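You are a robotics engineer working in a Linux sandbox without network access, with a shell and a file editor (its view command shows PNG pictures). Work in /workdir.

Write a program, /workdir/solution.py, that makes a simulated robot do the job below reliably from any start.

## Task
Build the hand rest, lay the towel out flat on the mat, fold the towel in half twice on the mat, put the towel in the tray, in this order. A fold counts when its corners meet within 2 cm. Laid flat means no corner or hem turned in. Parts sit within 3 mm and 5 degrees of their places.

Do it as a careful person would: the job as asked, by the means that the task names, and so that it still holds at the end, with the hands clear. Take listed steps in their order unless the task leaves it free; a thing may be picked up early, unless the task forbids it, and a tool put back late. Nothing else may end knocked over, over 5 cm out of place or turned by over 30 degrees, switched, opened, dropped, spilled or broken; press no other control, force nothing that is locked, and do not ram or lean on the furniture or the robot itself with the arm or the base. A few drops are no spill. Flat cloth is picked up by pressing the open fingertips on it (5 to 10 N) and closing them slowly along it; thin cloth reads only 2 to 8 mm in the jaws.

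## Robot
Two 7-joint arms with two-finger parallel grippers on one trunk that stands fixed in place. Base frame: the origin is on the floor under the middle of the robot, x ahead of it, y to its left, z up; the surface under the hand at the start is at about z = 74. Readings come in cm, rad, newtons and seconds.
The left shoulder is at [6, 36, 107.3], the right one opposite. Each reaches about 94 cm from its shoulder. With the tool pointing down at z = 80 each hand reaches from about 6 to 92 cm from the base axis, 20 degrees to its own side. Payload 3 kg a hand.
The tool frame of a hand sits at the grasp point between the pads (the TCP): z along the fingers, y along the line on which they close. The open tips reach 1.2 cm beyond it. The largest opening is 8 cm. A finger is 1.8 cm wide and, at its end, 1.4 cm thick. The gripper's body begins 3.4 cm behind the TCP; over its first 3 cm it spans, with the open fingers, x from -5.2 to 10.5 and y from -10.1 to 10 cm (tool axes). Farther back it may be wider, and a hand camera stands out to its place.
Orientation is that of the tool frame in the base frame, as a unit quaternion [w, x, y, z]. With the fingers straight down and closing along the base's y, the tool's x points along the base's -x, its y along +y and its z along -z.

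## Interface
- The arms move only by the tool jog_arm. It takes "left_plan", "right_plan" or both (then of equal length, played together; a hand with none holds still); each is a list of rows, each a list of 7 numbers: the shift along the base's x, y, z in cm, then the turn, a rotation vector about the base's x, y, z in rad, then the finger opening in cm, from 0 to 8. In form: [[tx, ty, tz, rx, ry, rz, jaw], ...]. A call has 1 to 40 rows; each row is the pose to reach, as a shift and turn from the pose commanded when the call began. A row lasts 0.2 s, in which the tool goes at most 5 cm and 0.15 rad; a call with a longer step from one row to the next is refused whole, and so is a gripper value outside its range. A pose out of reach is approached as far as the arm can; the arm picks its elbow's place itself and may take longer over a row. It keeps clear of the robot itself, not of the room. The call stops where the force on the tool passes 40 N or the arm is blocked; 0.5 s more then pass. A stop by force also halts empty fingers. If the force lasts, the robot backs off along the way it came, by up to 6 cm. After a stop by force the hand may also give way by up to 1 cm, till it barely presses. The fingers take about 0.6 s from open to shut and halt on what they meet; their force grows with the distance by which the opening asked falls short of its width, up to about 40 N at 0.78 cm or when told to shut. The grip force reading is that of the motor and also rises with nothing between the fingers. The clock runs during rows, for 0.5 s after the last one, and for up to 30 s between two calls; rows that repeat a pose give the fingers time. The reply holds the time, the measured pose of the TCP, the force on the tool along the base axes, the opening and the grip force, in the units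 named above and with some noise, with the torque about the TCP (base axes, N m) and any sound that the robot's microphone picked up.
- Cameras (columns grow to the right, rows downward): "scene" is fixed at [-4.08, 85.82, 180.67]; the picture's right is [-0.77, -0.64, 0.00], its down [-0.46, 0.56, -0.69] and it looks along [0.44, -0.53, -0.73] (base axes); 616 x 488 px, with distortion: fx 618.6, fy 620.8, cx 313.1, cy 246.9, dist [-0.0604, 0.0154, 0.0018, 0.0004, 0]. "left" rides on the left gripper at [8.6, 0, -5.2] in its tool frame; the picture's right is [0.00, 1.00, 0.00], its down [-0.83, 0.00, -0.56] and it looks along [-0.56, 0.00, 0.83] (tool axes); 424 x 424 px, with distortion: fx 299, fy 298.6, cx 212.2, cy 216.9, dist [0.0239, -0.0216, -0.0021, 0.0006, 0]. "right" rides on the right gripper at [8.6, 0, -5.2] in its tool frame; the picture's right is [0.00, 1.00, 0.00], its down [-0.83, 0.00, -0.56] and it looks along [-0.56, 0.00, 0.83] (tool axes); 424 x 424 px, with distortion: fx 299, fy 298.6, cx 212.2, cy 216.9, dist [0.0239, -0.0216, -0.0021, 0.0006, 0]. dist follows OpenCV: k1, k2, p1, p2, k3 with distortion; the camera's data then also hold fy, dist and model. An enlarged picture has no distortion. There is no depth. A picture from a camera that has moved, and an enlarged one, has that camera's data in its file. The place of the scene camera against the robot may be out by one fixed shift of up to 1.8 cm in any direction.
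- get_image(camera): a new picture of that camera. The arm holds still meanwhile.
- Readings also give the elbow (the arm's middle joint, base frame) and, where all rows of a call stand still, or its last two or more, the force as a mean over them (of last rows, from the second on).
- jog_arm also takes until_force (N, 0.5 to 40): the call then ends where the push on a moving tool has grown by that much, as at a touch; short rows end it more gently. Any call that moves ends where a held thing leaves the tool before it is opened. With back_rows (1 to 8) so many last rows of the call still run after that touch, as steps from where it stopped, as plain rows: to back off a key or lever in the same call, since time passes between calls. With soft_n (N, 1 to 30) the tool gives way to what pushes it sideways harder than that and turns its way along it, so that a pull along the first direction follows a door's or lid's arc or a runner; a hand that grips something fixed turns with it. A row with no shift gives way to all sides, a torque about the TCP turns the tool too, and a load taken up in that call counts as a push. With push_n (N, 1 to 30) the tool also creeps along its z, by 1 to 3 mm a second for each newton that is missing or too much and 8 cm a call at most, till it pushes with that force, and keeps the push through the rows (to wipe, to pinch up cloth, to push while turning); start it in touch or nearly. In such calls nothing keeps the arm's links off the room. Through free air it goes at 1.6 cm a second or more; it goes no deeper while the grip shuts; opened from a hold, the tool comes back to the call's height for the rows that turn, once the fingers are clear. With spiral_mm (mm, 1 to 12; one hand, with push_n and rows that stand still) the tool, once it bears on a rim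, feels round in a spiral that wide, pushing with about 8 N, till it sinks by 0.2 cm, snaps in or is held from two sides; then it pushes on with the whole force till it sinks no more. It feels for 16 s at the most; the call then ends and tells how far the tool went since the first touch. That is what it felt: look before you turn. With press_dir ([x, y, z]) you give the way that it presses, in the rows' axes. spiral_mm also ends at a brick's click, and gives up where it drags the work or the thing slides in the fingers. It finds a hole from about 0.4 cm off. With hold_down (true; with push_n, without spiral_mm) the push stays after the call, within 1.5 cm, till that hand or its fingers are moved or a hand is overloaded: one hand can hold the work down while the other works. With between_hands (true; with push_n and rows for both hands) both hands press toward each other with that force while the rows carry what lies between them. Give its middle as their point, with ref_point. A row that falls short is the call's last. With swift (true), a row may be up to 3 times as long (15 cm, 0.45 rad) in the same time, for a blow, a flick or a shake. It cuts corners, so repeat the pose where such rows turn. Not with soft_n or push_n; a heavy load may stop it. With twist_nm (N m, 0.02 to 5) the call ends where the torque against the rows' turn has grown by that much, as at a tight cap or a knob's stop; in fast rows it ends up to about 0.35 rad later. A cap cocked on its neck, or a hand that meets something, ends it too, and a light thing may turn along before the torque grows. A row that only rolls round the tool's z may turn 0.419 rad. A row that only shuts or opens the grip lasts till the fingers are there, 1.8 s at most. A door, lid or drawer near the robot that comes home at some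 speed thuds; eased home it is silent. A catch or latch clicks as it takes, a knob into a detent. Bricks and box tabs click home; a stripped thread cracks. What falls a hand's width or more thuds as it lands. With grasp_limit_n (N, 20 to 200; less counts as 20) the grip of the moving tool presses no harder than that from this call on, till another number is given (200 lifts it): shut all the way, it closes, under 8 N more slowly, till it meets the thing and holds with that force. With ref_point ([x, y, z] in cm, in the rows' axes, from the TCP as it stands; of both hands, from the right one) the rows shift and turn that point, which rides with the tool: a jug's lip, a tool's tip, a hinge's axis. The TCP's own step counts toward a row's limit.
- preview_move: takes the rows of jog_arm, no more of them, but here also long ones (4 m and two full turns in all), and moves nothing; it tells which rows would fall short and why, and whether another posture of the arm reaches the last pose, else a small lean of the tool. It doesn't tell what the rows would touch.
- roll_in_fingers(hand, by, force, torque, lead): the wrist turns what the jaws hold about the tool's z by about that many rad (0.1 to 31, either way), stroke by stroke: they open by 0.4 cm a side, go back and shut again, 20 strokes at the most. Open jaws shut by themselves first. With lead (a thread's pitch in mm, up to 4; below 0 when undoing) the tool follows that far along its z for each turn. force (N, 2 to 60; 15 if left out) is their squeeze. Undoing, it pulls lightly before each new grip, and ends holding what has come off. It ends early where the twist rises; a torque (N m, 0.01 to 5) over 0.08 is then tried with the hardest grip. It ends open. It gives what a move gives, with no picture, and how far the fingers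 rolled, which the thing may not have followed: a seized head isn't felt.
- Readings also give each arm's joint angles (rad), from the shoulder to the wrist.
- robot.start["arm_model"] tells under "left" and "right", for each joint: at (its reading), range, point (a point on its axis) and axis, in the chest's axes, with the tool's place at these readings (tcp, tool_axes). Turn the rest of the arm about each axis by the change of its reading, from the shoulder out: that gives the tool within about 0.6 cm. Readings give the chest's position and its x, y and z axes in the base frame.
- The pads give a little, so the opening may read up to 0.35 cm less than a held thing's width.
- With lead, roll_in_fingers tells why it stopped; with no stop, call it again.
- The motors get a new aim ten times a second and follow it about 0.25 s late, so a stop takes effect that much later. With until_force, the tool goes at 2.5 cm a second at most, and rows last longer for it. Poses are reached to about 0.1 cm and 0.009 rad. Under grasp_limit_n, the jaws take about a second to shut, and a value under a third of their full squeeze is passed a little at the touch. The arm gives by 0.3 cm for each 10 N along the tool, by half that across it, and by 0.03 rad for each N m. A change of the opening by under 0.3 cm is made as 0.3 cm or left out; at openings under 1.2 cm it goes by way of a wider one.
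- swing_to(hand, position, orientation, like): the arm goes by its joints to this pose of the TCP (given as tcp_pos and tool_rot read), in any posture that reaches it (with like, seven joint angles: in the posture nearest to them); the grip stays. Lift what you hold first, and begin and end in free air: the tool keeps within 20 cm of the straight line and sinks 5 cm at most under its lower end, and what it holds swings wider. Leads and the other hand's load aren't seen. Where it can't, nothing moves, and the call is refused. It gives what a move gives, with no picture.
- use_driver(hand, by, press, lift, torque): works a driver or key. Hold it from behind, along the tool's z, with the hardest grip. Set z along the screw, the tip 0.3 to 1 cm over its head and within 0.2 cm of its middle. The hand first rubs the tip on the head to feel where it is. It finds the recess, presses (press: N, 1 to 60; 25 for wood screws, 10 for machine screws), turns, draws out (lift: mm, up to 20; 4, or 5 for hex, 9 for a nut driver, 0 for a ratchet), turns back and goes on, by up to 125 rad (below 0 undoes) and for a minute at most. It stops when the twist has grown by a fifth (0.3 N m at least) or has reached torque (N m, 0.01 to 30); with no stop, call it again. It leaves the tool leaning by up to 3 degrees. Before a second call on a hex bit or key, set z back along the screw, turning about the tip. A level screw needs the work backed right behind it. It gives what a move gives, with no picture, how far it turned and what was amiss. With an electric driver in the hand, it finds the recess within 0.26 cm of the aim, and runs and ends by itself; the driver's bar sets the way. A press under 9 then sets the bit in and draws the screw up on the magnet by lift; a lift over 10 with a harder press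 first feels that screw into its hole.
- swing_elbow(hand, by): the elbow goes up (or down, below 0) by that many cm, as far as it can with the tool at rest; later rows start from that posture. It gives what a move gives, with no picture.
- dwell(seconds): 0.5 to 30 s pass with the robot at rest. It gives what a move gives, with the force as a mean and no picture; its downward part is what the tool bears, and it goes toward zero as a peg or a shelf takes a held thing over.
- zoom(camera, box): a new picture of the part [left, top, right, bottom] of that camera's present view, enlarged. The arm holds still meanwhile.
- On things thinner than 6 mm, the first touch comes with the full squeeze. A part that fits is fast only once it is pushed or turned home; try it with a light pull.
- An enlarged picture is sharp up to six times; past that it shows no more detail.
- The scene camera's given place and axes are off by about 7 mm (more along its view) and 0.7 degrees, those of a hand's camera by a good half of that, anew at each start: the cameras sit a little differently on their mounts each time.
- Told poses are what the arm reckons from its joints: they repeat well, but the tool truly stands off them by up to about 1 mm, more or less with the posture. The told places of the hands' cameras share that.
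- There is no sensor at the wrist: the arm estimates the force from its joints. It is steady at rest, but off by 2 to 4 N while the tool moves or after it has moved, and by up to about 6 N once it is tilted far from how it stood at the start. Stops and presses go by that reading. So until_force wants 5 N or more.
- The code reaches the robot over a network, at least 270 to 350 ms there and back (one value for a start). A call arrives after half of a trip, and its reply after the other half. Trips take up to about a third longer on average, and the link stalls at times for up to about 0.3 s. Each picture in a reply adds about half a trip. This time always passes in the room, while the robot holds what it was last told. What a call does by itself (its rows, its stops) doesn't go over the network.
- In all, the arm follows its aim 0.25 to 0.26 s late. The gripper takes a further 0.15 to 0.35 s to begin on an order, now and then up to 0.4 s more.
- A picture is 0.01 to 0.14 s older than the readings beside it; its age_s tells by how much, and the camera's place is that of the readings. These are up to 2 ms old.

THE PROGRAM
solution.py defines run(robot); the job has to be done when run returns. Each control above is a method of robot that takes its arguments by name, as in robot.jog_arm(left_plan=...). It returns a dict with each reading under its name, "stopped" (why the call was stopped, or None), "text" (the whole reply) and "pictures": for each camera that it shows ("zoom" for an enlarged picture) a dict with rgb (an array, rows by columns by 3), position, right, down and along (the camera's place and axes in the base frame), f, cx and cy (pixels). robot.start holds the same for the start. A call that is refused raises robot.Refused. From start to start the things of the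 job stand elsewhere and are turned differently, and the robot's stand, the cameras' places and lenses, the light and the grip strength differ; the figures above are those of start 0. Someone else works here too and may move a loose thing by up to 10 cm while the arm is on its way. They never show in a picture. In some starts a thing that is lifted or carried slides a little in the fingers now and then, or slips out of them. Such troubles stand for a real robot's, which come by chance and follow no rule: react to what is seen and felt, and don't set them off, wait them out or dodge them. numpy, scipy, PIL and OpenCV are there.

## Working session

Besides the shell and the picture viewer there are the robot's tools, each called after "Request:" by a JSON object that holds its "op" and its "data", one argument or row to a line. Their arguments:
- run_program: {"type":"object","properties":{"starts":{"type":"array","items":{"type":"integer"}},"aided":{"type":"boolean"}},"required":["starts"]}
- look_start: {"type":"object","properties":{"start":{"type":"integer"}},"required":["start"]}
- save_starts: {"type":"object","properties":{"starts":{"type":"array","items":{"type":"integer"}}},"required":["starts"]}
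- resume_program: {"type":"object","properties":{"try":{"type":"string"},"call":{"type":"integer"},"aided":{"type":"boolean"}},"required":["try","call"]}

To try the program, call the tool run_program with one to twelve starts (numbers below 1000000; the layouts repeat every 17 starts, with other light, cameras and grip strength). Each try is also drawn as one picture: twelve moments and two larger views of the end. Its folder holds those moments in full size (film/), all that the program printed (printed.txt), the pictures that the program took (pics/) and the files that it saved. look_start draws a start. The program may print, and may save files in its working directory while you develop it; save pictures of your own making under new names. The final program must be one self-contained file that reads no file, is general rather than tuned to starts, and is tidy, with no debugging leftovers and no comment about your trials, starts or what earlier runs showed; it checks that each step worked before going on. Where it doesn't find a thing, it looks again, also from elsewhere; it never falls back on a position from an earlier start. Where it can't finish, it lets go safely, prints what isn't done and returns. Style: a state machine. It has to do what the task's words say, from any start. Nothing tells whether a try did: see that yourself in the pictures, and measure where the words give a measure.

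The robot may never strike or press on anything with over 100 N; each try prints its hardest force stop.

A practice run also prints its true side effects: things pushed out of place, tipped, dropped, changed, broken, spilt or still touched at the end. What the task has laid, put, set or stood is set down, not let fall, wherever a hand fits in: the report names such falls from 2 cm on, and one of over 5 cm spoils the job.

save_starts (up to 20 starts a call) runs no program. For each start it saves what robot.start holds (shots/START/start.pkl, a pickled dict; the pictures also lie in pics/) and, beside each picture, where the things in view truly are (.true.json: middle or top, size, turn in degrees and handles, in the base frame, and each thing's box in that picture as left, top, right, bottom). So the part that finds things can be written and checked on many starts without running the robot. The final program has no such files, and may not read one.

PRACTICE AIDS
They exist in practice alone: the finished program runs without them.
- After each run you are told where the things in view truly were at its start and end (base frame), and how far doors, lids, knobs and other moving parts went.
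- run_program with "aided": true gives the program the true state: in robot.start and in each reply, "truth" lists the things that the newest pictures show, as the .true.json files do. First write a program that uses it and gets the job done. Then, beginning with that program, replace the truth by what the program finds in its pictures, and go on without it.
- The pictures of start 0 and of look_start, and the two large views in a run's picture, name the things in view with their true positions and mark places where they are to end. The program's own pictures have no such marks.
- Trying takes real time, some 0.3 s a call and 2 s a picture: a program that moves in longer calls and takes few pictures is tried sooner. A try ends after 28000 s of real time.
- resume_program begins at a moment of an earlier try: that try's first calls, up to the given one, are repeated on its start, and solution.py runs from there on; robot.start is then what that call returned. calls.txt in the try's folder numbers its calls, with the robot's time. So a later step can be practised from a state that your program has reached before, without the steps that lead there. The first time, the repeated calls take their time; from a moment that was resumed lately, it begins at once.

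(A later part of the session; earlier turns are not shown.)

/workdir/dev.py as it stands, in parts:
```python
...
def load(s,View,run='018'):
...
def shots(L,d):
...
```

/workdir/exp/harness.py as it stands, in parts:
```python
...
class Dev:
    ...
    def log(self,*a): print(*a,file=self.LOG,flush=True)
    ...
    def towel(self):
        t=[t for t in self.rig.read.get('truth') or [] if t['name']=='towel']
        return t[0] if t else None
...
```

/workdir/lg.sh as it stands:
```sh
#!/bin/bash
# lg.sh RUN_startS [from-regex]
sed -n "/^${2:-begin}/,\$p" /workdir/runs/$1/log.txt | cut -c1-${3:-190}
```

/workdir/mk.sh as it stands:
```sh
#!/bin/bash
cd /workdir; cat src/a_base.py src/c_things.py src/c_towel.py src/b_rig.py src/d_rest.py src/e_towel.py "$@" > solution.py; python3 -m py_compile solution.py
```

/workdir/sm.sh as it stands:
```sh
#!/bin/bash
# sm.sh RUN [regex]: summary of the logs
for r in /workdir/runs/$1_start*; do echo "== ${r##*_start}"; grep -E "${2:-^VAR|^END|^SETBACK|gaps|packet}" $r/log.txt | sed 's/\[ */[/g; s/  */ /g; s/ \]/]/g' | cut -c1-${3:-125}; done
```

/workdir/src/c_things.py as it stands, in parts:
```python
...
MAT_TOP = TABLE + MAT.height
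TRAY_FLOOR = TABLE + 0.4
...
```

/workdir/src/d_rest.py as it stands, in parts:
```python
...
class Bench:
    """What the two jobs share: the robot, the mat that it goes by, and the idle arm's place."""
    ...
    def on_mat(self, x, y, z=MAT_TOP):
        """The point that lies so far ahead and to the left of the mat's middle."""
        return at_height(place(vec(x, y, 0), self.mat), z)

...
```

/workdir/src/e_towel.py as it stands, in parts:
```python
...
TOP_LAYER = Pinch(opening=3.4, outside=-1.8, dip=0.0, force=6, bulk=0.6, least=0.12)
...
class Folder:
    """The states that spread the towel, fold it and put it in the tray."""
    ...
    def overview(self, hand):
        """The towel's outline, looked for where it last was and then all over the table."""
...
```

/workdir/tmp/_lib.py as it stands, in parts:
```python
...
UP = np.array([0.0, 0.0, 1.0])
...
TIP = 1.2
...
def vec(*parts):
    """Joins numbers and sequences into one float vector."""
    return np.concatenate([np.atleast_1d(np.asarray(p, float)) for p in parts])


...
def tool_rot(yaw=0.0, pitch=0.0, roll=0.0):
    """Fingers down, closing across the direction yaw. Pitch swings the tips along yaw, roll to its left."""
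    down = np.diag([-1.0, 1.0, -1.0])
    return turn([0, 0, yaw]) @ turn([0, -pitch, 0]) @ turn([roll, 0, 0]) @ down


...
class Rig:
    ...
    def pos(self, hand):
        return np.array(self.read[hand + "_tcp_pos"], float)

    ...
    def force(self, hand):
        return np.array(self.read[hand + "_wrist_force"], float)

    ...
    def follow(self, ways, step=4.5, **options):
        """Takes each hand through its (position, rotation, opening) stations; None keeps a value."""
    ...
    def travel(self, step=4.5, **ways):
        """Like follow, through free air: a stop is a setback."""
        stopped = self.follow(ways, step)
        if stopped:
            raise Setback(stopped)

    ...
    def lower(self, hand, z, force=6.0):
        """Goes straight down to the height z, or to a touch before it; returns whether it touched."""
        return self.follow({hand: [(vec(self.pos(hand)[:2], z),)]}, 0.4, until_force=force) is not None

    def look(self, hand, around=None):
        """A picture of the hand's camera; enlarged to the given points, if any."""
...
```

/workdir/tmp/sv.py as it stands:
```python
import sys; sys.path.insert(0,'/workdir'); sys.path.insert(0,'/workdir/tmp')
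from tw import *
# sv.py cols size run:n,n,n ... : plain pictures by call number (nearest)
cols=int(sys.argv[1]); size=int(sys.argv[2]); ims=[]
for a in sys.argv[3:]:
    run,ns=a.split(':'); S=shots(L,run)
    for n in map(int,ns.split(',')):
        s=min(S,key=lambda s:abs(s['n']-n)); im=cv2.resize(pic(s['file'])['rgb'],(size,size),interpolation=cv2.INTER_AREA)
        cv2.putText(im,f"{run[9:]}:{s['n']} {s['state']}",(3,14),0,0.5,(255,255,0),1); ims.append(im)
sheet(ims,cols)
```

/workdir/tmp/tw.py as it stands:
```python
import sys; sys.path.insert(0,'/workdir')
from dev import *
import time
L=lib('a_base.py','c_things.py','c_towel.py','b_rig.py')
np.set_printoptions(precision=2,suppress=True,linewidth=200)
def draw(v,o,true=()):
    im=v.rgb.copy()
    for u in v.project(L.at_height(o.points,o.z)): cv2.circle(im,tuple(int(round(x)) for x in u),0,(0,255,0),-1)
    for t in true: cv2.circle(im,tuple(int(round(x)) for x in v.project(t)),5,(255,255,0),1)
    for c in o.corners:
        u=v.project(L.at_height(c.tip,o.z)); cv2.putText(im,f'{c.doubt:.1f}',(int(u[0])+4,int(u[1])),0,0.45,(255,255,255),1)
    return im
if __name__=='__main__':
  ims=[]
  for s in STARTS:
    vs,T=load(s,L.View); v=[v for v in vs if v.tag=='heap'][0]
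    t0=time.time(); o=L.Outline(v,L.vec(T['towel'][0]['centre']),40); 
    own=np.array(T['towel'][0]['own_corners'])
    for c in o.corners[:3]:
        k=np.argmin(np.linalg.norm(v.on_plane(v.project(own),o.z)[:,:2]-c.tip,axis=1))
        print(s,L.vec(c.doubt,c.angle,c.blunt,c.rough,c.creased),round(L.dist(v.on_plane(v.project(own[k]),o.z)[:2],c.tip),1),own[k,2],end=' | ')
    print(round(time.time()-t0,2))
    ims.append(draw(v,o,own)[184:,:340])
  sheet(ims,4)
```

```bash
cd /workdir && for r in runs/033_start*; do echo "== $r"; awk '/^[a-z_]+ [0-9]/{s=$1} /STOP/{print s, $0}' $r/log.txt | sed 's/stopped in //; s/; the commanded.*//' | cut -c1-110 ; done | head -90; python3 tmp/sv.py 3 420 033_start9:268,280,292
```

```text
== runs/033_start1
set_leg    STOP 119 row 3 (left hand): it sank and bears again, or is held from two sides
take_pair    STOP 256 row 10 (left hand): the force on the tool passed its limit at 40 N (the readings are fro
fold_twice    STOP 331 row 11 (left hand): the force on the tool passed its limit at 40 N (the readings are fr
== runs/033_start10
set_leg    STOP 91 row 3 (left hand): it sank and bears again, or is held from two sides
fold_once    STOP 313 row 2 (right hand): the held thing left the tool
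fold_once    STOP 355 row 2 (right hand): the held thing left the tool
fold_twice    STOP 386 row 10 (left hand): the force on the tool passed its limit at 40 N (the readings are fr
== runs/033_start11
set_leg    STOP 87 row 3 (left hand): it sank and bears again, or is held from two sides
set_leg    STOP 119 row 3 (left hand): it sank and bears again, or is held from two sides
== runs/033_start12
set_leg    STOP 89 row 3 (left hand): it sank and bears again, or is held from two sides
lift    STOP 214 row 2 (right hand): the held thing left the tool
regrasp    STOP 309 row 2 (left hand): the held thing left the tool
fold_once    STOP 372 row 2 (right hand): the held thing left the tool
take_pair    STOP 385 row 11 (left hand): the force on the tool passed its limit at 40 N (the readings are fro
take_pair    STOP 393 row 6 (right hand): the force on the tool passed its limit at 40 N (the readings are fro
== runs/033_start15
set_leg    STOP 116 row 3 (left hand): it sank and bears again, or is held from two sides
take_pair    STOP 285 row 11 (left hand): the force on the tool passed its limit at 40 N (the readings are fro
take_pair    STOP 293 row 12 (right hand): the force on the tool passed its limit at 40 N (the readings are fr
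== runs/033_start16
set_leg    STOP 119 row 3 (left hand): it sank and bears again, or is held from two sides
take_pair    STOP 255 row 6 (left hand): the force on the tool passed its limit at 40 N (the readings are from
take_pair    STOP 256 row 7 (left hand): the force on the tool passed its limit at 40 N (the readings are from
lay_out    STOP 269 row 24 (right hand): the held thing left the tool
take_pair    STOP 282 row 11 (left hand): the force on the tool passed its limit at 40 N (the readings are fro
fold_twice    STOP 325 row 7 (left hand): the force on the tool passed its limit at 40 N (the readings are fro
fold_twice    STOP 326 row 7 (left hand): the force on the tool passed its limit at 40 N (the readings are fro
== runs/033_start2
set_leg    STOP 88 row 3 (left hand): it sank and bears again, or is held from two sides
== runs/033_start3
stage    STOP 57 row 6 (left hand): the held thing left the tool
trail    STOP 235 row 13 (right hand): the held thing left the tool
take_pair    STOP 294 row 11 (right hand): the force on the tool passed its limit at 40 N (the readings are fr
== runs/033_start4
lay_out    STOP 297 row 7 (right hand): the held thing left the tool
== runs/033_start7
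set_leg    STOP 87 row 3 (left hand): it sank and bears again, or is held from two sides
set_leg    STOP 119 row 3 (left hand): it sank and bears again, or is held from two sides
== runs/033_start8
== runs/033_start9
set_leg    STOP 86 row 3 (left hand): it sank and bears again, or is held from two sides
```

View /workdir/tmp/a.png

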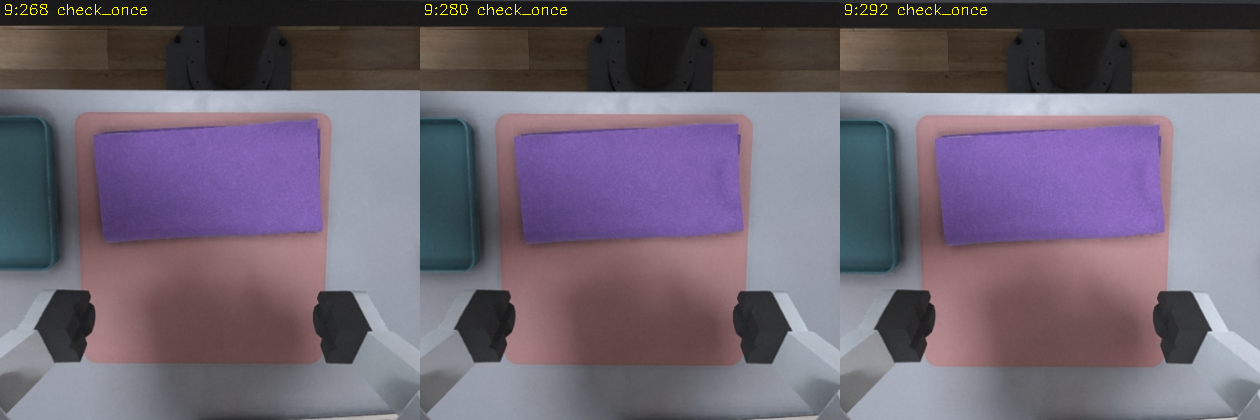

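```bash
cd /workdir && ./sm.sh 033 'VAR|gaps|packet|^stow|^check_stowed' 110 | sed 's/ q3.*//' | head -120; python3 - <<'E'
import json
S=json.load(open('/workdir/runs/033_start1/shots.json'))
print([t for t in S[-1]['truth'] if t['name']=='towel'])
E
```

```text
== 1
VAR {'skew': 0.9, 'apex': 1, 'height': 1.75}
 gaps [0. -0.7 1.2] [-0.8 -1. 1.1]
 344 packet 0 [-0.1 -0.7 0.6] [-0.1 -0.5 1.3] [0.5 0. 2.8] max 0.9 seen 0.4 way [0.1 -0.3] err [-0.4 -0.3]
stow 344 817.5
check_stowed 356 854.9
 365 packet 0 [0. -0.9 0.6] [-0.3 -0.6 1.2] [0.2 -0.2 2.5] max 0.9 seen 0.5 way [0. -0.5] err [-0.2 -0.1]
== 10
VAR {'skew': 0.5, 'apex': 1, 'height': 1.85}
 gaps [0.8 -0.8 1.6] [-1. -0.9 0.8]
 399 packet 0 [0.5 -0.9 0.6] [1.1 -1.2 1.4] [1.1 0. 2.2] max 1.6 seen 1.9 way [-1.1 0.5] err [-0.1 -0.1]
stow 399 951.2
check_stowed 411 988.3
 419 packet 0 [0.3 -0.9 0.6] [0.5 -0.7 1.2] [0.3 1. 2.3] max 1.9 seen 1.8 way [0.5 -1.7] err [-0.2 -0.1]
 426 packet 1 [0.4 -0.9 0.6] [0.6 -0.7 1.2] [0.3 1. 2.3] max 1.9 seen 1.8 way [0.3 -1.7] err [-0. -0.1]
 433 packet 2 [0.4 -0.8 0.6] [0.5 -0.6 1.2] [0.2 1.1 2.3] max 1.9 seen 1.6 way [0.2 -1.6] err [0.2 -0.3]
== 11
VAR {'skew': 0.9, 'apex': 1, 'height': 1.85}
 gaps [0.8 -0.9 1.2] [-2.2 -1.2 -0.2]
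 287 packet 0 [0.7 -0.9 0.5] [0.6 -0.9 1.1] [2.3 -0.3 1.7] max 2.3 seen 2.5 way [-2.4 0.6] err [0.1 0.]
 294 packet 1 [0.7 -0.9 0.6] [0.3 -0.8 1.1] [0.7 0.2 1.7] max 1.1 seen 1.2 way [0.7 -1.] err [-0.2 -0.1]
stow 294 647.1
check_stowed 306 693.1
 316 packet 0 [0.7 -1.1 0.6] [0.1 -0.6 1.] [0.2 1.2 1.7] max 2.4 seen 2.1 way [0.6 -2.] err [0.1 -0.2]
 323 packet 1 [0.8 -1.1 0.6] [0.2 -0.6 1.] [0.2 1.2 1.7] max 2.4 seen 2.1 way [0.6 -2.] err [0.1 -0.1]
 330 packet 2 [0.6 -0.2 0.5] [0.1 -0.1 1.1] [0.2 1.1 2.5] max 1.4 seen 1.0 way [-0. -1.] err [0.2 -0.3]
== 12
VAR {'skew': 0.5, 'apex': 1, 'height': 1.85}
 gaps [0.6 -0.2 1.5] [-0.2 -0.4 1.6]
 441 packet 0 [0.3 -0.3 0.9] [0.2 -0.6 1.5] [0.6 0.4 2.6] max 1.1 seen 0.8 way [-0.3 -0.8] err [-0.2 -0.2]
stow 441 1021.1
check_stowed 453 1056.6
 462 packet 0 [0.6 -1.4 0.7] [0.1 -1. 1.1] [0.7 0.2 2.4] max 1.6 seen 1.2 way [0.1 -1.2] err [-0.1 -0.4]
== 15
VAR {'skew': 0.9, 'apex': 1, 'height': 1.75}
 gaps [0.8 -0.8 1.4] [-1.2 -1. 1.]
 342 packet 0 [0.6 -0.8 0.8] [0.4 -1. 1.3] [1.5 -0.6 2.2] max 1.6 seen 1.6 way [-1.4 0.8] err [0.1 0.]
 349 packet 1 [0.6 -0.8 0.7] [0.2 -0.8 1.3] [0.9 -0.2 2.2] max 1.0 seen 0.9 way [-0.6 -0.5] err [0. 0.]
stow 349 792.8
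check_stowed 361 838.2
 371 packet 0 [0.5 -1.7 0.6] [0. -1.4 1.1] [0.4 -1.1 2.] max 1.8 seen 0.8 way [0.1 -0.5] err [0.1 0.1]
== 16
VAR {'skew': 0.5, 'apex': 1, 'height': 1.85}
 gaps [0.1 -0.4 1.1] [-1.1 -0.7 1.]
 339 packet 0 [0.1 -0.2 0.6] [0.1 -0.8 1.1] [0.6 0.6 2.2] max 1.5 seen 1.3 way [-0.3 -1.3] err [-0. -0.]
 346 packet 1 [0.1 -0.2 0.6] [0.1 -0.9 1.1] [0.5 0.3 2.2] max 1.3 seen 1.1 way [-0.2 -1.] err [-0.1 0.]
stow 346 795.9
check_stowed 358 832.2
 366 packet 0 [0.2 -0.5 0.5] [0. -1.5 1.] [0.3 0.4 2.2] max 1.9 seen 1.6 way [-0.1 -1.6] err [-0. -0.2]
 373 packet 1 [0.2 -0.4 0.5] [0.1 -1.4 1.] [0.4 0.5 2.2] max 1.9 seen 1.6 way [-0. -1.6] err [-0.1 -0.1]
 380 packet 2 [0.2 -0.5 0.5] [0.2 -1.4 1.] [0.4 0.4 2.2] max 1.8 seen 1.6 way [0. -1.6] err [-0.1 -0.2]
== 2
VAR {'skew': 0.5, 'apex': 1, 'height': 1.85}
 gaps [0.4 -0.6 1.1] [-1.4 -1.3 0.3]
 322 packet 0 [0.2 -0.6 0.5] [0.2 0. 1.1] [1.2 0.2 1.8] max 1.3 seen 1.1 way [-0.8 -0.8] err [0. 0.2]
stow 322 729.1
check_stowed 334 767.3
 342 packet 0 [-0.1 -1.3 0.5] [-0.2 -0.7 1.2] [0.6 -0.8 1.8] max 1.3 seen 0.9 way [-0.8 0.3] err [0.1 0.1]
== 3
VAR {'skew': 0.9, 'apex': 1, 'height': 1.75}
 gaps [0.9 -0.9 1.8] [-1.4 -0.9 1.4]
 342 packet 0 [0.5 -1. 0.6] [0.3 -1.2 1.2] [1.6 -0.3 2.1] max 1.6 seen 1.5 way [-1.3 -0.7] err [0. -0.2]
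 349 packet 1 [0.5 -1. 0.6] [0.2 -1.3 1.1] [0.9 -0.5 2.] max 1.3 seen 0.8 way [-0.6 -0.5] err [-0. -0.2]
stow 349 784.1
 366 packet 0 [0.6 -1. 0.4] [-0.5 -1.4 0.8] [-0.3 -0.4 1.9] max 1.5 seen 0.9 way [0.2 -0.9] err [-0.2 -0.2]
stow 366 822.6
check_stowed 381 869.2
 392 packet 0 [0.4 -1.6 0.4] [-0.6 -1.1 0.9] [-0.3 -0.3 1.9] max 1.6 seen 0.6 way [-0.1 -0.6] err [-0. -0.3]
== 4
VAR {'skew': 0.9, 'apex': 1, 'height': 1.75}
 gaps [2.1 -1. 0.7] [-1.3 -1.5 1.2]
== 7
VAR {'skew': 0.9, 'apex': 1, 'height': 1.75}
 gaps [0.8 -0.6 1.5] [-1.5 -1.2 1.]
 386 packet 0 [0.6 -0.7 0.9] [0.6 -0.8 1.5] [1.7 0.4 2.3] max 1.7 seen 1.7 way [-1.7 0.1] err [0.1 -0.1]
 393 packet 1 [0.6 -0.7 0.9] [0.6 -0.8 1.5] [0.8 0.6 2.3] max 1.4 seen 1.3 way [0. -1.3] err [0. -0.1]
stow 393 916.9
check_stowed 405 958.2
 415 packet 0 [-0.1 -0.5 0.7] [-0.3 -0.4 1.3] [-0.1 1.5 2.2] max 2.0 seen 1.7 way [0.1 -1.7] err [0.1 -0.3]
 422 packet 1 [-0.1 -0.5 0.7] [-0.3 -0.3 1.3] [-0.1 1.5 2.3] max 2.0 seen 1.7 way [-0. -1.7] err [0.1 -0.1]
 429 packet 2 [-0.1 -0.5 0.7] [-0.2 -0.4 1.3] [-0.1 1.5 2.3] max 2.0 seen 1.7 way [0.1 -1.7] err [0.1 -0.2]
== 8
VAR {'skew': 0.5, 'apex': 1, 'height': 1.85}
 gaps [1.6 -0.3 0.7] [-0.7 -0.6 1.6]
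 330 packet 0 [1.6 -0.3 0.8] [0.4 0. 0.7] [1.1 0.6 1.9] max 1.6 seen 1.0 way [-1. -0.3] err [0.1 -0.1]
stow 330 759.6
check_stowed 342 797.4
 351 packet 0 [1.9 -0.8 0.7] [0.3 -0.2 0.6] [0.6 0.6 1.7] max 2.1 seen 0.7 way [-0.2 -0.7] err [0. -0.2]
== 9
VAR {'skew': 0.9, 'apex': 1, 'height': 1.75}
 gaps [0.3 -0.7 0.8] [-0.9 -0.9 1.7]
 gaps [0.3 -0.7 0.8] [-1.2 -0.8 1.6]
 gaps [0.3 -0.7 0.8] [-1.2 -0.8 1.6]
 gaps [0.3 -0.7 0.8] [-1.2 -0.8 1.6]
 gaps [0.3 -0.7 0.8] [-1.1 -0.8 1.6]
 gaps [0.3 -0.7 0.8] [-1.1 -0.9 1.6]
 gaps [0.3 -0.7 0.8] [-1.2 -0.9 1.6]
 gaps [0.3 -0.7 0.8] [-1. -0.9 1.6]
[{'name': 'towel', 'centre': [46.2, -34.9, 75.7], 'corners': [[39.3, -27.4, 76.6], [39.3, -42.1, 75.3], [53.7, -41.9, 76.9], [54.0, -28.0, 75.5]], 'top_z': 77.8, 'own_corners': [[39.0, -41.8, 75.9], [39.3, -42.1, 75.3], [39.3, -41.2, 74.7], [39.5, -41.4, 77.2]], 'lies_open': 0.26}]
```

```bash
cd /workdir && ./lg.sh 033_start4 fold_once 140 | head -50; ./sm.sh 033 '^END' 220 | grep -v "END None [0-9]* [0-9]* *$"; for r in 031 033; do for d in runs/${r}_start*; do grep -A3 -B0 "own \[" $d/log.txt | grep -E "own|gaps" | head -0; done; done
```

```text
fold_once 403 966.9 q3 -0.035 2.201
  409 pinched  [64.21 20.43 76.62] ('left', 0.44, 30.8) 
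  414 pinched  [64.71 -3.78 76.82] ('right', 0.34, 13.0) 
check_once 416 1009.8 q3 -0.021 0.583
  422 outline area 459 open 0.53 len  sides [15.33 30.1  15.16 28.34] (d1.0 e13.7) (d1.2 e13.5) (d3.1 e0.2) (d3.7 e0.1)
      own [[40.1, -8.5, 75.2], [38.0, -7.5, 74.5], [37.9, 22.2, 74.5], [36.6, 20.7, 75.7]]
      gaps [ 2.1 -1.   0.7] [-1.3 -1.5  1.2]
look_over 422 1021.7 q3 -0.024 0.49
  424 outline area 460 open 0.53 len  sides [15.37 30.1  15.22 28.33] (d0.9 e13.5) (d1.0 e13.7) (d2.8 e0.2) (d4.1 e0.1) (d4.5 e0.6)
  424 pair   (np.float64(2.2), False) 
take_pair 424 1023.3 q3 -0.026 0.492
  427 corner left [51.52 22.14 75.73] doubt 1.1 err [13.62 -0.06  1.23]
  432 pinched  [49.66 20.07 77.21] ('left', 0.44, 31.4) 
  434 corner right [53.25 -6.98 75.93] doubt 1.2 err [13.15  1.52  0.73]
  439 pinched  [51.15 -5.27 77.07] ('right', 0.44, 31.5) 
lay_out 439 1057.5 q3 0.485 0.361
  441 hang  [ 1.   12.5  13.21  0.44  0.44] False 
look_over 443 1078.7 q3 0.394 0.241
  450 outline area 457 open 0.53 len  sides [15.09 30.06 13.92 29.21] (d0.9 e13.4) (d1.0 e14.2) (d2.7 e0.3) (d3.8 e0.2)
  450 pair   (np.float64(2.4), False) 
take_pair 450 1090.3 q3 -0.031 0.236
  453 corner left [67.83 23.06 75.93] doubt 0.9 err [14.03 -0.64  1.43]
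  458 pinched  [66.67 20.58 76.96] ('left', 0.41, 31.1) 
  460 corner right [67.7  -5.75 76.63] doubt 1.4 err [12.8   1.05  1.53]
  465 pinched  [66.4  -3.25 76.96] ('right', 0.61, 8.2) 
lay_out 465 1126.5 q3 0.449 0.234
  467 hang  [ 1.   11.92 11.9   0.41  0.65] True 
look_over 469 1147.4 q3 0.445 0.185
  474 outline area 464 open 0.52 len  sides [15.68 29.47 14.41 29.35] (d0.7 e13.6) (d1.1 e0.3) (d1.7 e0.2) (d1.9 e14.0)
  474 pair   (inf, False) 
lift 474 1156.0 q3 0.017 0.19
  476 corner right [67.55 -5.9  76.23] doubt 1.4 err [13.15  0.9   0.93]
  481 pinched  [66.16 -3.54 77.12] ('right', 0.61, 8.3) 
trail 481 1170.6 q3 0.017 0.243
regrasp 483 1183.5 q3 0.017 0.764
  485 outline area 343 open 0.36 len 26.1 sides [ 2.93 30.56 10.69 28.23] (d0.9 e0.2 r25) (d1.1 e10.1 r26) (d2.6 e9.7 r4)
  495 outline area 335 open 0.38 len  sides [ 5.48 28.57 10.75 25.57] (d0.9 e0.3) (d1.5 e8.4) (d3.0 e10.2)
lift 495 1210.7 q3 0.738 -0.002
  497 corner left [55.73  8.83 75.33] doubt 1.0 err [ 0.33 -0.07 -0.27]
  502 pinched  [56.11  6.1  77.11] ('left', 0.41, 31.2) 
trail 502 1225.6 q3 0.538 -0.002
regrasp 504 1237.8 q3 1.052 -0.002
  506 outline area 390 open 0.41 len 30.8 sides [ 5.31 29.64 11.08 32.13] (d0.9 e12.5 r31) (d1.8 e9.1 r8) (d2.0 e5.5 r22) (d4.0 e2.2 r4)
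  516 outline area 392 open 0.43 len  sides [ 5.46 30.06 10.21 31.28] (d0.8 e0.3) (d1.3 e13.0) (d1.6 e8.9) (d2.0 e5.3)
lift 516 1263.5 q3 -0.026 0.709
  519 corner left [57.32  1.2  75.53] doubt 1.3 err [  4.32 -11.6    1.03]
  524 pinched  [55.47  3.21 77.55] ('left', 0.44, 31.1) 
trail 524 1285.6 q3 0.319 0.044
regrasp 526 1300.4 q3 0.188 0.044
  528 outline area 309 open 0.34 len 28.5 sides [ 3.08 29.2   5.56 30.69] (d2.9 e7.2 r3) (d3.5 e9.8 r3) (d5.1 e0.3 r10)
== 1
END None 365 868 be lo li tr re lt tp lo lo tp re lo tp lo lo fo co ft ct st cs
== 10
END None 433 1022 be lo li tr re li tr re lt tp lo lo fo re lo tp lo lo fo re lo fo co ft ct st cs
== 11
END None 330 733 be lo li tr re lt tp lo lo fo co ft ct st cs
== 12
END None 462 1068 be lo li re lo li tr re lt tp lo lo li tr re li tr re re lo li tr re lt tp lo lo fo re lo tp lo lo fo co ft ct st cs
== 15
END None 371 854 be lo li tr re lt tp lo lo tp lo lo fo co ft ct st cs
== 16
END None 380 865 be lo li tr re lt tp lo lo tp lo re lo tp lo lo fo co ft ct st cs
== 2
END None 342 776 be lo li tr re lt tp re lo li tr re lt tp lo lo fo co ft ct st cs
== 3
END None 392 892 be lo li tr re lo li tr re lt tp lo lo tp lo lo fo co ft ct st re ct st cs
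== 4
END UNFINISHED 546 1354 be lo li tr re lt tp lo lo tp lo re lo li re lo li tr re li tr re lt tp lo lo fo co lo tp lo lo tp lo lo li tr re li tr re li tr re li
== 7
END None 429 1001 be lo li tr re lt tp lo lo li tr re lt tp lo lo tp lo lo fo co ft ct st cs
== 8
END None 351 811 be lo tp lo lo li tr re lt tp lo lo fo co ft ct st cs
== 9
END UNFINISHED 362 916 be lo li tr re lt tp lo lo fo co ft re co ft re co ft re co ft re co ft re co ft re co ft re co ft re
```

```bash
cd /workdir && cat tmp/tw.py; cat dev.py | head -60; ls tmp exp
```

```text
import sys; sys.path.insert(0,'/workdir')
from dev import *
import time
L=lib('a_base.py','c_things.py','c_towel.py','b_rig.py')
np.set_printoptions(precision=2,suppress=True,linewidth=200)
def draw(v,o,true=()):
    im=v.rgb.copy()
    for u in v.project(L.at_height(o.points,o.z)): cv2.circle(im,tuple(int(round(x)) for x in u),0,(0,255,0),-1)
    for t in true: cv2.circle(im,tuple(int(round(x)) for x in v.project(t)),5,(255,255,0),1)
    for c in o.corners:
        u=v.project(L.at_height(c.tip,o.z)); cv2.putText(im,f'{c.doubt:.1f}',(int(u[0])+4,int(u[1])),0,0.45,(255,255,255),1)
    return im
if __name__=='__main__':
  ims=[]
  for s in STARTS:
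    vs,T=load(s,L.View); v=[v for v in vs if v.tag=='heap'][0]
    t0=time.time(); o=L.Outline(v,L.vec(T['towel'][0]['centre']),40); 
    own=np.array(T['towel'][0]['own_corners'])
    for c in o.corners[:3]:
        k=np.argmin(np.linalg.norm(v.on_plane(v.project(own),o.z)[:,:2]-c.tip,axis=1))
        print(s,L.vec(c.doubt,c.angle,c.blunt,c.rough,c.creased),round(L.dist(v.on_plane(v.project(own[k]),o.z)[:2],c.tip),1),own[k,2],end=' | ')
    print(round(time.time()-t0,2))
    ims.append(draw(v,o,own)[184:,:340])
  sheet(ims,4)
import json,glob,sys,os
import numpy as np, cv2
from PIL import Image
def pic(path):
    d=json.load(open(path[:-4]+'.json')); d['rgb']=np.array(Image.open(path).convert('RGB')); return d
def tri(vs,us):
    A=np.zeros((3,3)); b=np.zeros(3)
    for v,u in zip(vs,us):
        r=v.rays(np.array(u,float)); r/=np.linalg.norm(r); M=np.eye(3)-np.outer(r,r); A+=M; b+=M@v.pos
    return np.linalg.solve(A,b)
STARTS=[0,1,2,3,4,5,6,7,8,9,11,12]
def load(s,View,run='018'):
    d=f'/workdir/runs/{run}_start{s}'
    fs=[f for f in sorted(glob.glob(d+'/pics/*.png')) if '/000_' not in f]
    log=json.load(open(d+'/log.json'))
    out=[]
    for f,(tag,h,tr) in zip(fs,log):
        v=View(pic(f)); v.hide_fingers(8.0); v.tag=tag; v.hand=h; v.truth=tr; v.file=f; out.append(v)
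    T={}
    for v in out:
        names={}
        for t in v.truth:
            n=t['name'].split()[-1]
            if n=='tray' and 'centre' not in t: continue
            names.setdefault(n,[]).append(t)
        for n,l in names.items():
            if len(l)>=len(T.get(n,[])): T[n]=l
    return out,T
def lib(*fs):
    ns={}
    src=''.join(open('/workdir/src/'+f).read() for f in fs)
    open('/workdir/tmp/_lib.py','w').write(src)
    sys.path.insert(0,'/workdir/tmp'); import importlib; m=importlib.import_module('_lib'); return m

def overlay(L,v,items=(),scale=2,labels=False):
    im=v.rgb.copy()
    if labels:
        pal=np.array([(128,128,128),(255,150,150),(0,170,170),(255,0,150),(120,0,255),(170,110,40),(255,230,0)],np.uint8); im=pal[v.labels]
    im=(im*(0.5+0.5*v.clear[...,None])).astype(np.uint8)
    im=cv2.resize(im,None,fx=scale,fy=scale,interpolation=cv2.INTER_CUBIC)
    for kind,pose in items:
        P,n=L.silhouette(v,kind,pose)
        for u in v.project(L.place(P,pose)): cv2.circle(im,tuple(int(round(x)) for x in np.clip((u+.5)*scale-.5,-9999,9999)),1 if scale>1 else 0,(0,255,0),-1)
    return im
def sheet(ims,cols,path='/workdir/tmp/a.png'):
    ims=list(ims)
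    while len(ims)%cols: ims.append(np.zeros_like(ims[0]))
    Image.fromarray(np.vstack([np.hstack(ims[i:i+cols]) for i in range(0,len(ims),cols)])).save(path)
def tpose(t):
    c=t.get('centre',t.get('top')); z=t['foot_top_z'][0] if 'foot_top_z' in t else 74.0
    return np.array([c[0],c[1],z,np.radians(t['yaw'])])
def shots(L,d):
    d=glob.glob('/workdir/runs/'+d)[0]
    fs=[f for f in sorted(glob.glob(d+'/pics/*.png')) if '/000_' not in f]
    class Lazy(dict):
        def view(s):
            v=L.View(pic(s['file']),s['cast'])
            if s['hand']!='scene': v.hide_fingers(s['width'])
            v=v.remounted(np.array(s['mount'])); v.truth=s['truth']; v.n=s['n']; v.hand=s['hand']; return v
    return [Lazy(s,file=f) for f,s in zip(fs,json.load(open(d+'/shots.json')))]
exp:
d1.py
e1.py
e10.py
e11.py
e12.py
e2.py
e3.py
e4.py
e5.py
e6.py
e7.py
e8.py
e9.py
f2.py
f3.py
g0.py
g1.py
harness.py
p1.py
p2.py
rig0.py
t_all.py
t_rest.py
t_survey.py

tmp:
_lib.py
a.png
cal.py
cal2.py
col.py
d1.py
d2.py
fake.py
fake2.py
fake3.py
flag.py
fr.py
fv.py
legs.py
legs2.py
m0.png
m1.png
m2.png
ov.py
pk.py
srch.py
sv.py
te.py
te2.py
tw.py
undef.py
```

```bash
cd /workdir
grep -h -E "^check_once|^check_stowed|^check_twice|^stow|found tray" runs/033_start8/log.txt runs/033_start11/log.txt runs/033_start7/log.txt runs/033_start10/log.txt | cut -c1-100
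python3 - <<'E'
import re,glob,numpy as np,ast
np.set_printoptions(precision=2,suppress=True)
R=[]
for f in sorted(glob.glob('/workdir/runs/03[13]_start*/log.txt')):
    st=None;flat=None
    for l in open(f):
        m=re.match(r'^([a-z_]+) \d',l)
        if m: st=m.group(1)
        if l.strip().startswith('own'):
            o=np.array(ast.literal_eval(l.strip()[4:]))
            if st=='look_over': flat=o
            if st=='check_once' and flat is not None:
                r=flat[:,:2]-flat[:,:2].mean(0); ids=[int(np.argmax(r@w)) for w in ((-1,-1),(1,-1),(1,1),(-1,1))]
                R.append(np.r_[(o-flat)[ids[0],:2],(o-flat)[ids[3],:2],o[ids[1],2],o[ids[2],2]]); flat=None
R=np.array(R); print(len(R),R.mean(0),R.std(0),np.abs(R).max(0))
E
cat tmp/pk.py
```

```text
  218 found tray [ 43.   -40.15  74.    -0.04]  err [ 0.   -0.05  0.  ] 89.6 tilt 0
check_once 307 698.5 q3 0.394 -0.433
check_twice 322 745.3 q3 0.23 -0.021
stow 330 759.6 q3 -0.007 0.665
  332 found tray [ 42.99 -40.1   74.    -0.04]  err [-0.01 -0.    0.  ] 89.6 tilt 0
check_stowed 342 797.4 q3 -0.007 0.754
  345 found tray [ 43.   -40.12  74.    -0.04]  err [-0.   -0.02  0.  ] 89.6 tilt 0
  207 found tray [ 46.54 -34.5   74.    -0.06]  err [0.04 0.   0.  ] -89.7 tilt 0
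check_once 264 571.6 q3 0.14 -0.051
check_twice 279 617.6 q3 0.211 0.007
stow 294 647.1 q3 -0.007 0.586
  296 found tray [ 46.55 -34.49  74.    -0.06]  err [0.05 0.01 0.  ] -89.7 tilt 0
check_stowed 306 693.1 q3 -0.007 0.801
  310 found tray [ 46.54 -34.49  74.    -0.06]  err [0.04 0.01 0.  ] -89.7 tilt 0
  224 found tray [ 45.76 -39.    74.    -0.03]  err [ 0.06 -0.    0.  ] -89.7 tilt 0
check_once 363 847.9 q3 0.11 -0.291
check_twice 378 889.1 q3 0.216 -0.023
stow 393 916.9 q3 -0.002 0.637
  395 found tray [ 45.76 -39.03  74.    -0.03]  err [ 0.06 -0.03  0.  ] -89.7 tilt 0
check_stowed 405 958.2 q3 -0.003 0.888
  409 found tray [ 45.78 -38.99  74.    -0.03]  err [0.08 0.01 0.  ] -89.7 tilt 0
  228 found tray [ 48.14 -23.53  74.     0.02]  err [-0.06 -0.03  0.  ] 90.0 tilt 0
check_once 375 883.5 q3 0.375 -1.529
check_twice 391 933.0 q3 -0.154 0.014
stow 399 951.2 q3 -0.021 0.77
  401 found tray [ 48.18 -23.55  74.     0.02]  err [-0.02 -0.05  0.  ] 90.0 tilt 0
check_stowed 411 988.3 q3 -0.023 0.738
  414 found tray [ 48.17 -23.54  74.     0.02]  err [-0.03 -0.04  0.  ] 90.0 tilt 0
24 [ 0.17 -0.07  0.27  0.07 75.67 75.64] [0.19 0.16 0.19 0.1  0.34 0.42] [ 0.6  0.6  0.6  0.2 76.3 76.3]
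import sys; sys.path.insert(0,'/workdir'); sys.path.insert(0,'/workdir/tmp')
from tw import *
cols=int(sys.argv[1]); size=int(sys.argv[2]); ims=[]
for run in sys.argv[3:]:
    S=[s for s in shots(L,run) if s['state']=='smooth']
    for s in (S[0],S[1],S[-1]):
        v=s.view(); t=[t for t in s['truth'] or [] if t['name']=='towel'][0]; im=v.rgb.copy()
        k=size/im.shape[0]; im=cv2.resize(im,(size,size),interpolation=cv2.INTER_AREA)
        for p in v.project(np.array(t['own_corners'])): cv2.circle(im,tuple(int(x) for x in p*k),2,(0,255,0),-1)
        cv2.putText(im,f"{run[9:]}:{s['n']}",(3,14),0,0.5,(255,255,0),1); ims.append(im)
sheet(ims,cols)
```

```bash
cd /workdir && cat > exp/h0.py <<'E'
def own(D): return np.array(D.towel()['own_corners'])
def setup(robot,mat,tray):
    bench=Bench(robot); bench.mat=vec(mat,74,0); rig=bench.rig; D=Dev(rig); f=Folder(bench); f.tray=vec(tray[:2],74,tray[2]); f.towel=bench.on_mat(-8,0); f.note=D.tnote
    whole=dict(rgb=np.zeros((424,424,3)),f=299.,cx=212.,cy=216.); robot.start['pictures']=dict(left=whole,right=whole)
    return bench,rig,D,f
class Lab:
    def __init__(s,D,ids): s.D=D; s.rig=D.rig; s.ids=ids; s.last=own(D)[ids]
    def see(s):
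        s.rig.look('right'); C=own(s.D)[s.ids]; d=C-s.last; s.last=C
        return ' '.join('(%.1f %.1f)'%(p[0],p[1]) for p in d)+' | '+' '.join('(%.1f %.1f %.1f)'%tuple(p-C[0]) for p in C[1:])
    def drag(s,k,off,shift,floor,h=None,up=None,jaw=0.0,yaw=0.0,step=0.5):
        rig=s.rig; p=vec(s.last[k,:2]+off,floor+TIP)
        rig.travel(3.0,right=[(p+8*UP,tool_rot(yaw),jaw),(p+3.5*UP,)]); F0=rig.force('right'); z0=None
        if h is None:
            rig.lower('right',p[2],6); z0=round(rig.pos('right')[2]-p[2],2); p=rig.pos('right')+up*UP
        else: p=p+h*UP
        rig.travel(0.5,right=[(p,),(p,)]); F=rig.force('right')-F0; z=rig.pos('right')[2]-floor-TIP
        q=p+vec(shift,0); st=rig.follow({'right':[(q,),(q,)]},step); F2=rig.force('right')-F0
        rig.travel(1.0,right=[(q+UP,),(q+5*UP,)])
        print(f'c{k+1} off{off} by{shift} z0={z0} z={z:.2f} Fz={F[2]:.1f} F2={F2.round(0)}',s.see(),st or '')
E
cat > exp/h1.py <<'E'
def run(robot):
    bench,rig,D,f=setup(robot,(48.5,-7.6),(43,-40.1,-0.04))
    f.overview('right'); o=own(D); r=np.argsort(o[:,1]); a,b=sorted(r[:2],key=lambda i:o[i,2]),sorted(r[2:],key=lambda i:o[i,2])
    lab=Lab(D,[a[0],a[1],b[1],b[0]]); print(lab.see())
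    M=MAT_TOP
    lab.drag(1,(3,3),(-1.0,0),M,h=1.1)
    lab.drag(1,(3,3),(-1.0,0),M,h=0.9)
    lab.drag(1,(3,3),(1.0,0),M,up=0.15)
    lab.drag(1,(3,3),(-1.0,0),M,up=0.15)
    lab.drag(1,(3,3),(0,-1.0),M,up=0.15)
    lab.drag(1,(3,3),(0,1.0),M,up=0.15)
    lab.drag(2,(3,-3),(1.0,0),M,up=0.0)
    lab.drag(2,(3,-3),(-1.0,0),M,up=0.0)
    lab.drag(2,(3,-3),(1.0,0),M,up=0.3)
    lab.drag(2,(3,-3),(-1.0,0),M,up=0.3)
    lab.drag(2,(3,-3),(0,1.0),M,up=0.15)
    lab.drag(2,(3,-3),(0,-1.0),M,up=0.15)
E
./mk.sh exp/harness.py exp/h0.py exp/h1.py
```

```text
(no output)
```

Request:
{"op": "resume_program", "data": {
  "try": "033_start8",
  "call": 307,
  "aided": true
}}

```text
start 8: the program ran to its end; ended at 826 s after 77 calls; force stops 0; side effects: none; picture: runs/034_start8/film.png
truly, at the start (base frame, cm): hand rest foot middle [62.8, 21.6, 75.4], turned -95.0 degrees; hand rest leg middle [33.7, 13.6, 77.1], turned 62.0 degrees; hand rest leg middle [32.9, 29.4, 77.1], turned 78.0 degrees; hand rest cradle middle [40.6, 22.9, 75.3], turned -94.0 degrees; hand rest cushion middle [50.4, 21.3, 75.5], turned -99.0 degrees; towel middle [63.9, -34.4, 75.8], its own corners [[55.4, -47.8, 74.3], [61.5, -32.7, 74.2], [56.8, -19.7, 74.5], [77.2, -37.4, 74.3]], 45% lying open; mat top [48.5, -7.6, 74.2], turned 90.0 degrees; tray top [43.0, -40.1, 74.4], turned -92.0 degrees; tray middle [43.0, -40.1, 75.1], turned -92.0 degrees; hand rest leaflet middle [82.1, 5.1, 87.3], turned -96.0 degrees
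truly, at the end (base frame, cm): hand rest foot middle [57.4, 30.4, 75.4], turned -162.0 degrees; hand rest cradle middle [57.4, 30.4, 81.7], turned -161.0 degrees; hand rest cushion middle [57.3, 30.4, 83.7], turned -161.0 degrees; towel middle [40.6, -6.6, 74.8], its own corners [[34.0, 8.2, 74.8], [32.9, 6.9, 76.1], [34.7, -21.9, 75.3], [33.6, -21.2, 74.5]], 53% lying open; mat top [48.5, -7.6, 74.2], turned 90.0 degrees; tray top [43.0, -40.1, 74.4], turned -92.0 degrees; tray middle [43.0, -40.1, 75.1], turned -92.0 degrees
(0.0 0.0) (0.0 0.0) (0.0 0.0) (0.0 0.0) | (1.6 -0.3 0.7) (-0.4 28.9 1.7) (0.3 29.5 0.1)
c2 off(3, 3) by(-1.0, 0) z0=None z=1.15 Fz=-0.2 F2=[ 1. -1. -1.] (0.0 0.1) (0.0 0.0) (0.0 0.0) (0.0 0.0) | (1.6 -0.4 0.8) (-0.4 28.8 1.8) (0.3 29.4 0.2) 
c2 off(3, 3) by(-1.0, 0) z0=None z=0.96 Fz=2.0 F2=[2. 0. 1.] (0.0 -0.1) (-0.8 0.0) (0.0 0.0) (0.0 0.0) | (0.8 -0.3 0.8) (-0.4 28.9 1.8) (0.3 29.5 0.2) 
c2 off(3, 3) by(1.0, 0) z0=0.77 z=0.87 Fz=0.6 F2=[-1.  0.  1.] (0.0 0.1) (1.0 0.0) (0.0 0.0) (0.0 0.0) | (1.8 -0.4 0.6) (-0.4 28.8 1.8) (0.3 29.4 0.2) 
c2 off(3, 3) by(-1.0, 0) z0=0.75 z=0.86 Fz=3.0 F2=[-0. -1.  1.] (0.0 -0.1) (-1.0 0.0) (0.0 0.0) (0.0 0.0) | (0.8 -0.3 0.8) (-0.4 28.9 1.8) (0.3 29.5 0.2) 
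c2 off(3, 3) by(0, -1.0) z0=0.75 z=0.84 Fz=1.1 F2=[-1.  2.  0.] (0.0 0.0) (0.3 -1.0) (-0.1 -0.7) (0.0 0.0) | (1.1 -1.3 0.6) (-0.5 28.2 1.7) (0.3 29.5 0.3) 
c2 off(3, 3) by(0, 1.0) z0=0.83 z=0.99 Fz=0.4 F2=[ 2. -1.  2.] (0.0 0.1) (0.0 0.6) (0.0 0.0) (0.0 0.0) | (1.1 -0.8 0.7) (-0.5 28.1 1.7) (0.3 29.4 0.3) 
c3 off(3, -3) by(1.0, 0) z0=0.79 z=0.78 Fz=2.9 F2=[-3.  0.  4.] (0.0 0.0) (0.0 0.0) (0.5 0.1) (0.1 0.0) | (1.1 -0.8 0.7) (0.0 28.2 1.6) (0.4 29.4 0.3) 
c3 off(3, -3) by(-1.0, 0) z0=0.84 z=0.83 Fz=1.3 F2=[2. 0. 5.] (0.0 0.0) (0.0 0.0) (-0.8 -0.1) (0.0 0.0) | (1.1 -0.8 0.7) (-0.8 28.1 1.7) (0.4 29.4 0.4) 
c3 off(3, -3) by(1.0, 0) z0=0.83 z=1.05 Fz=1.2 F2=[-0.  0. -1.] (0.0 0.0) (0.0 0.0) (0.7 0.0) (0.0 0.0) | (1.1 -0.8 0.7) (-0.1 28.1 1.6) (0.4 29.4 0.3) 
c3 off(3, -3) by(-1.0, 0) z0=0.83 z=1.06 Fz=-0.9 F2=[-1.  2. -1.] (0.0 0.0) (0.0 0.0) (-0.6 0.0) (0.0 0.0) | (1.1 -0.8 0.7) (-0.7 28.1 1.7) (0.4 29.4 0.4) 
c3 off(3, -3) by(0, 1.0) z0=0.87 z=0.98 Fz=2.0 F2=[-2. -2.  3.] (0.0 0.0) (0.0 0.1) (0.2 0.9) (0.0 0.0) | (1.1 -0.7 0.8) (-0.5 29.0 1.8) (0.4 29.4 0.3) 
c3 off(3, -3) by(0, -1.0) z0=0.8 z=0.87 Fz=1.8 F2=[ 1. -0. -0.] (0.0 0.0) (0.0 0.0) (-0.2 -0.9) (0.0 0.0) | (1.1 -0.7 0.8) (-0.7 28.1 1.6) (0.4 29.4 0.3)
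```

```bash
cd /workdir && cat > exp/h2.py <<'E'
def run(robot):
    bench,rig,D,f=setup(robot,(53.5,-7.6),(45.76,-39,-0.03))
    rig.look('right'); lab=Lab(D,np.argsort(own(D)[:,2])); print(lab.see())
    M=TRAY_FLOOR
    lab.drag(3,(2.5,4.5),(0,-1.0),M,up=0.12)
    lab.drag(3,(2.5,4.5),(0,-1.0),M,up=0.12)
    lab.drag(3,(2.5,4.5),(0,-1.0),M,up=0.12)
    lab.drag(3,(2.5,4.5),(0,1.0),M,up=0.12)
    lab.drag(3,(2.5,4.5),(0,1.0),M,up=0.12)
    lab.drag(3,(2.5,3),(0,-1.5),M,up=0.0)
    lab.drag(3,(2.5,3),(1.0,0),M,up=0.12)
    lab.drag(3,(2.5,3),(-1.0,0),M,up=0.12)
    lab.drag(3,(2.5,3),(-1.0,0),M,up=0.12)
    lab.drag(3,(2.5,3),(1.0,0),M,up=0.12)
E
./mk.sh exp/harness.py exp/h0.py exp/h2.py
```

```text
(no output)
```

Request:
{"op": "resume_program", "data": {
  "try": "033_start7",
  "call": 415,
  "aided": true
}}

```text
start 7: the program ran to its end; ended at 1071 s after 62 calls; force stops 0; side effects: none; picture: runs/035_start7/film.png
truly, at the start (base frame, cm): hand rest foot middle [65.0, 22.9, 75.4], turned -90.0 degrees; hand rest leg middle [38.2, 21.7, 77.1], turned 93.0 degrees; hand rest leg middle [72.5, 13.0, 77.1], turned 106.0 degrees; hand rest cradle middle [47.2, 25.0, 75.3], turned -104.0 degrees; hand rest cushion middle [56.4, 23.0, 75.5], turned 89.0 degrees; towel middle [71.0, -41.3, 76.0], its own corners [[62.2, -46.8, 74.3], [69.3, -38.7, 74.2], [68.0, -26.6, 74.4], [84.1, -46.4, 74.5]], 37% lying open; mat top [53.5, -7.6, 74.2], turned 90.0 degrees; tray top [45.7, -39.0, 74.4], turned -92.0 degrees; tray middle [45.7, -39.0, 75.1], turned -92.0 degrees; hand rest leaflet middle [89.7, 11.0, 87.3], turned -86.0 degrees
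truly, at the end (base frame, cm): hand rest foot middle [62.5, 30.3, 75.4], turned -161.0 degrees; hand rest leg middle [56.0, 28.1, 78.5], turned 25.0 degrees; hand rest leg middle [68.9, 32.6, 78.5], turned 33.0 degrees; hand rest cradle middle [62.4, 30.4, 81.7], turned -161.0 degrees; hand rest cushion middle [62.5, 30.4, 83.7], turned 19.0 degrees; towel middle [45.3, -41.0, 75.6], its own corners [[38.3, -48.4, 76.0], [38.4, -48.5, 75.4], [38.4, -48.1, 74.7], [38.2, -46.6, 77.0]], 27% lying open; mat top [53.5, -7.6, 74.2], turned 90.0 degrees; tray top [45.7, -39.0, 74.4], turned -92.0 degrees; tray middle [45.7, -39.0, 75.1], turned -92.0 degrees
truly, parts that move: light switch rocker turns from -7 (shut) to 7 (open) degrees: 7 at the start, 7 to 7 on the way, 7 at the end
(0.0 0.0) (0.0 0.0) (0.0 0.0) (0.0 0.0) | (-0.1 -0.5 0.7) (-0.3 -0.4 1.3) (-0.1 1.5 2.2)
c4 off(2.5, 4.5) by(0, -1.0) z0=1.46 z=1.53 Fz=2.5 F2=[0. 1. 5.] (0.2 -1.2) (0.2 -1.2) (0.3 -1.1) (0.3 -1.1) | (-0.1 -0.5 0.7) (-0.2 -0.3 1.3) (0.0 1.6 2.3) 
c4 off(2.5, 4.5) by(0, -1.0) z0=1.49 z=1.55 Fz=1.8 F2=[1. 1. 1.] (0.1 -0.9) (0.2 -0.9) (0.1 -0.9) (0.0 -0.9) | (0.0 -0.5 0.7) (-0.2 -0.3 1.3) (-0.1 1.6 2.3) 
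c4 off(2.5, 4.5) by(0, -1.0) z0=1.5 z=1.56 Fz=1.7 F2=[-2.  0.  2.] (0.0 -0.6) (0.0 -0.1) (0.1 -0.3) (0.2 -0.6) | (0.0 0.0 0.6) (-0.1 0.0 1.2) (0.1 1.6 3.2) 
c4 off(2.5, 4.5) by(0, 1.0) z0=1.43 z=1.50 Fz=0.9 F2=[-1. -0.  4.] (-0.2 0.8) (-0.2 0.5) (-0.2 0.5) (-0.4 0.8) | (0.0 -0.3 0.7) (-0.1 -0.3 1.2) (-0.1 1.6 2.3) 
c4 off(2.5, 4.5) by(0, 1.0) z0=1.52 z=1.58 Fz=1.6 F2=[-1.  0.  2.] (-0.3 1.0) (-0.4 1.1) (-0.3 1.1) (-0.2 1.1) | (-0.1 -0.2 0.7) (-0.1 -0.2 1.2) (0.0 1.7 2.3) 
c4 off(2.5, 3) by(0, -1.5) z0=1.47 z=1.47 Fz=3.2 F2=[1. 2. 4.] (0.2 -1.5) (0.3 -1.5) (0.2 -1.5) (0.0 -1.6) | (0.0 -0.2 0.7) (-0.1 -0.2 1.3) (-0.2 1.6 2.3) 
c4 off(2.5, 3) by(1.0, 0) z0=1.41 z=1.49 Fz=3.9 F2=[-2.  2.  3.] (1.0 0.0) (1.0 -0.1) (1.0 0.0) (1.1 0.0) | (0.0 -0.3 0.7) (-0.1 -0.2 1.2) (-0.1 1.6 2.3) 
c4 off(2.5, 3) by(-1.0, 0) z0=1.45 z=1.54 Fz=2.0 F2=[ 2. -0.  3.] (-1.0 0.0) (-1.0 0.1) (-1.0 0.0) (-1.0 0.0) | (0.0 -0.2 0.7) (-0.1 -0.2 1.3) (-0.1 1.6 2.4) 
c4 off(2.5, 3) by(-1.0, 0) z0=1.5 z=1.55 Fz=1.3 F2=[-2. -1.  2.] (-1.0 0.1) (-1.0 0.0) (-1.0 0.1) (-1.0 0.1) | (0.0 -0.3 0.7) (-0.1 -0.2 1.3) (-0.1 1.6 2.3) 
c4 off(2.5, 3) by(1.0, 0) z0=1.51 z=1.57 Fz=3.4 F2=[-1. -2.  3.] (1.0 0.0) (1.0 -0.1) (1.0 -0.1) (0.9 -0.1) | (0.0 -0.4 0.7) (-0.1 -0.3 1.3) (-0.2 1.5 2.3)
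```

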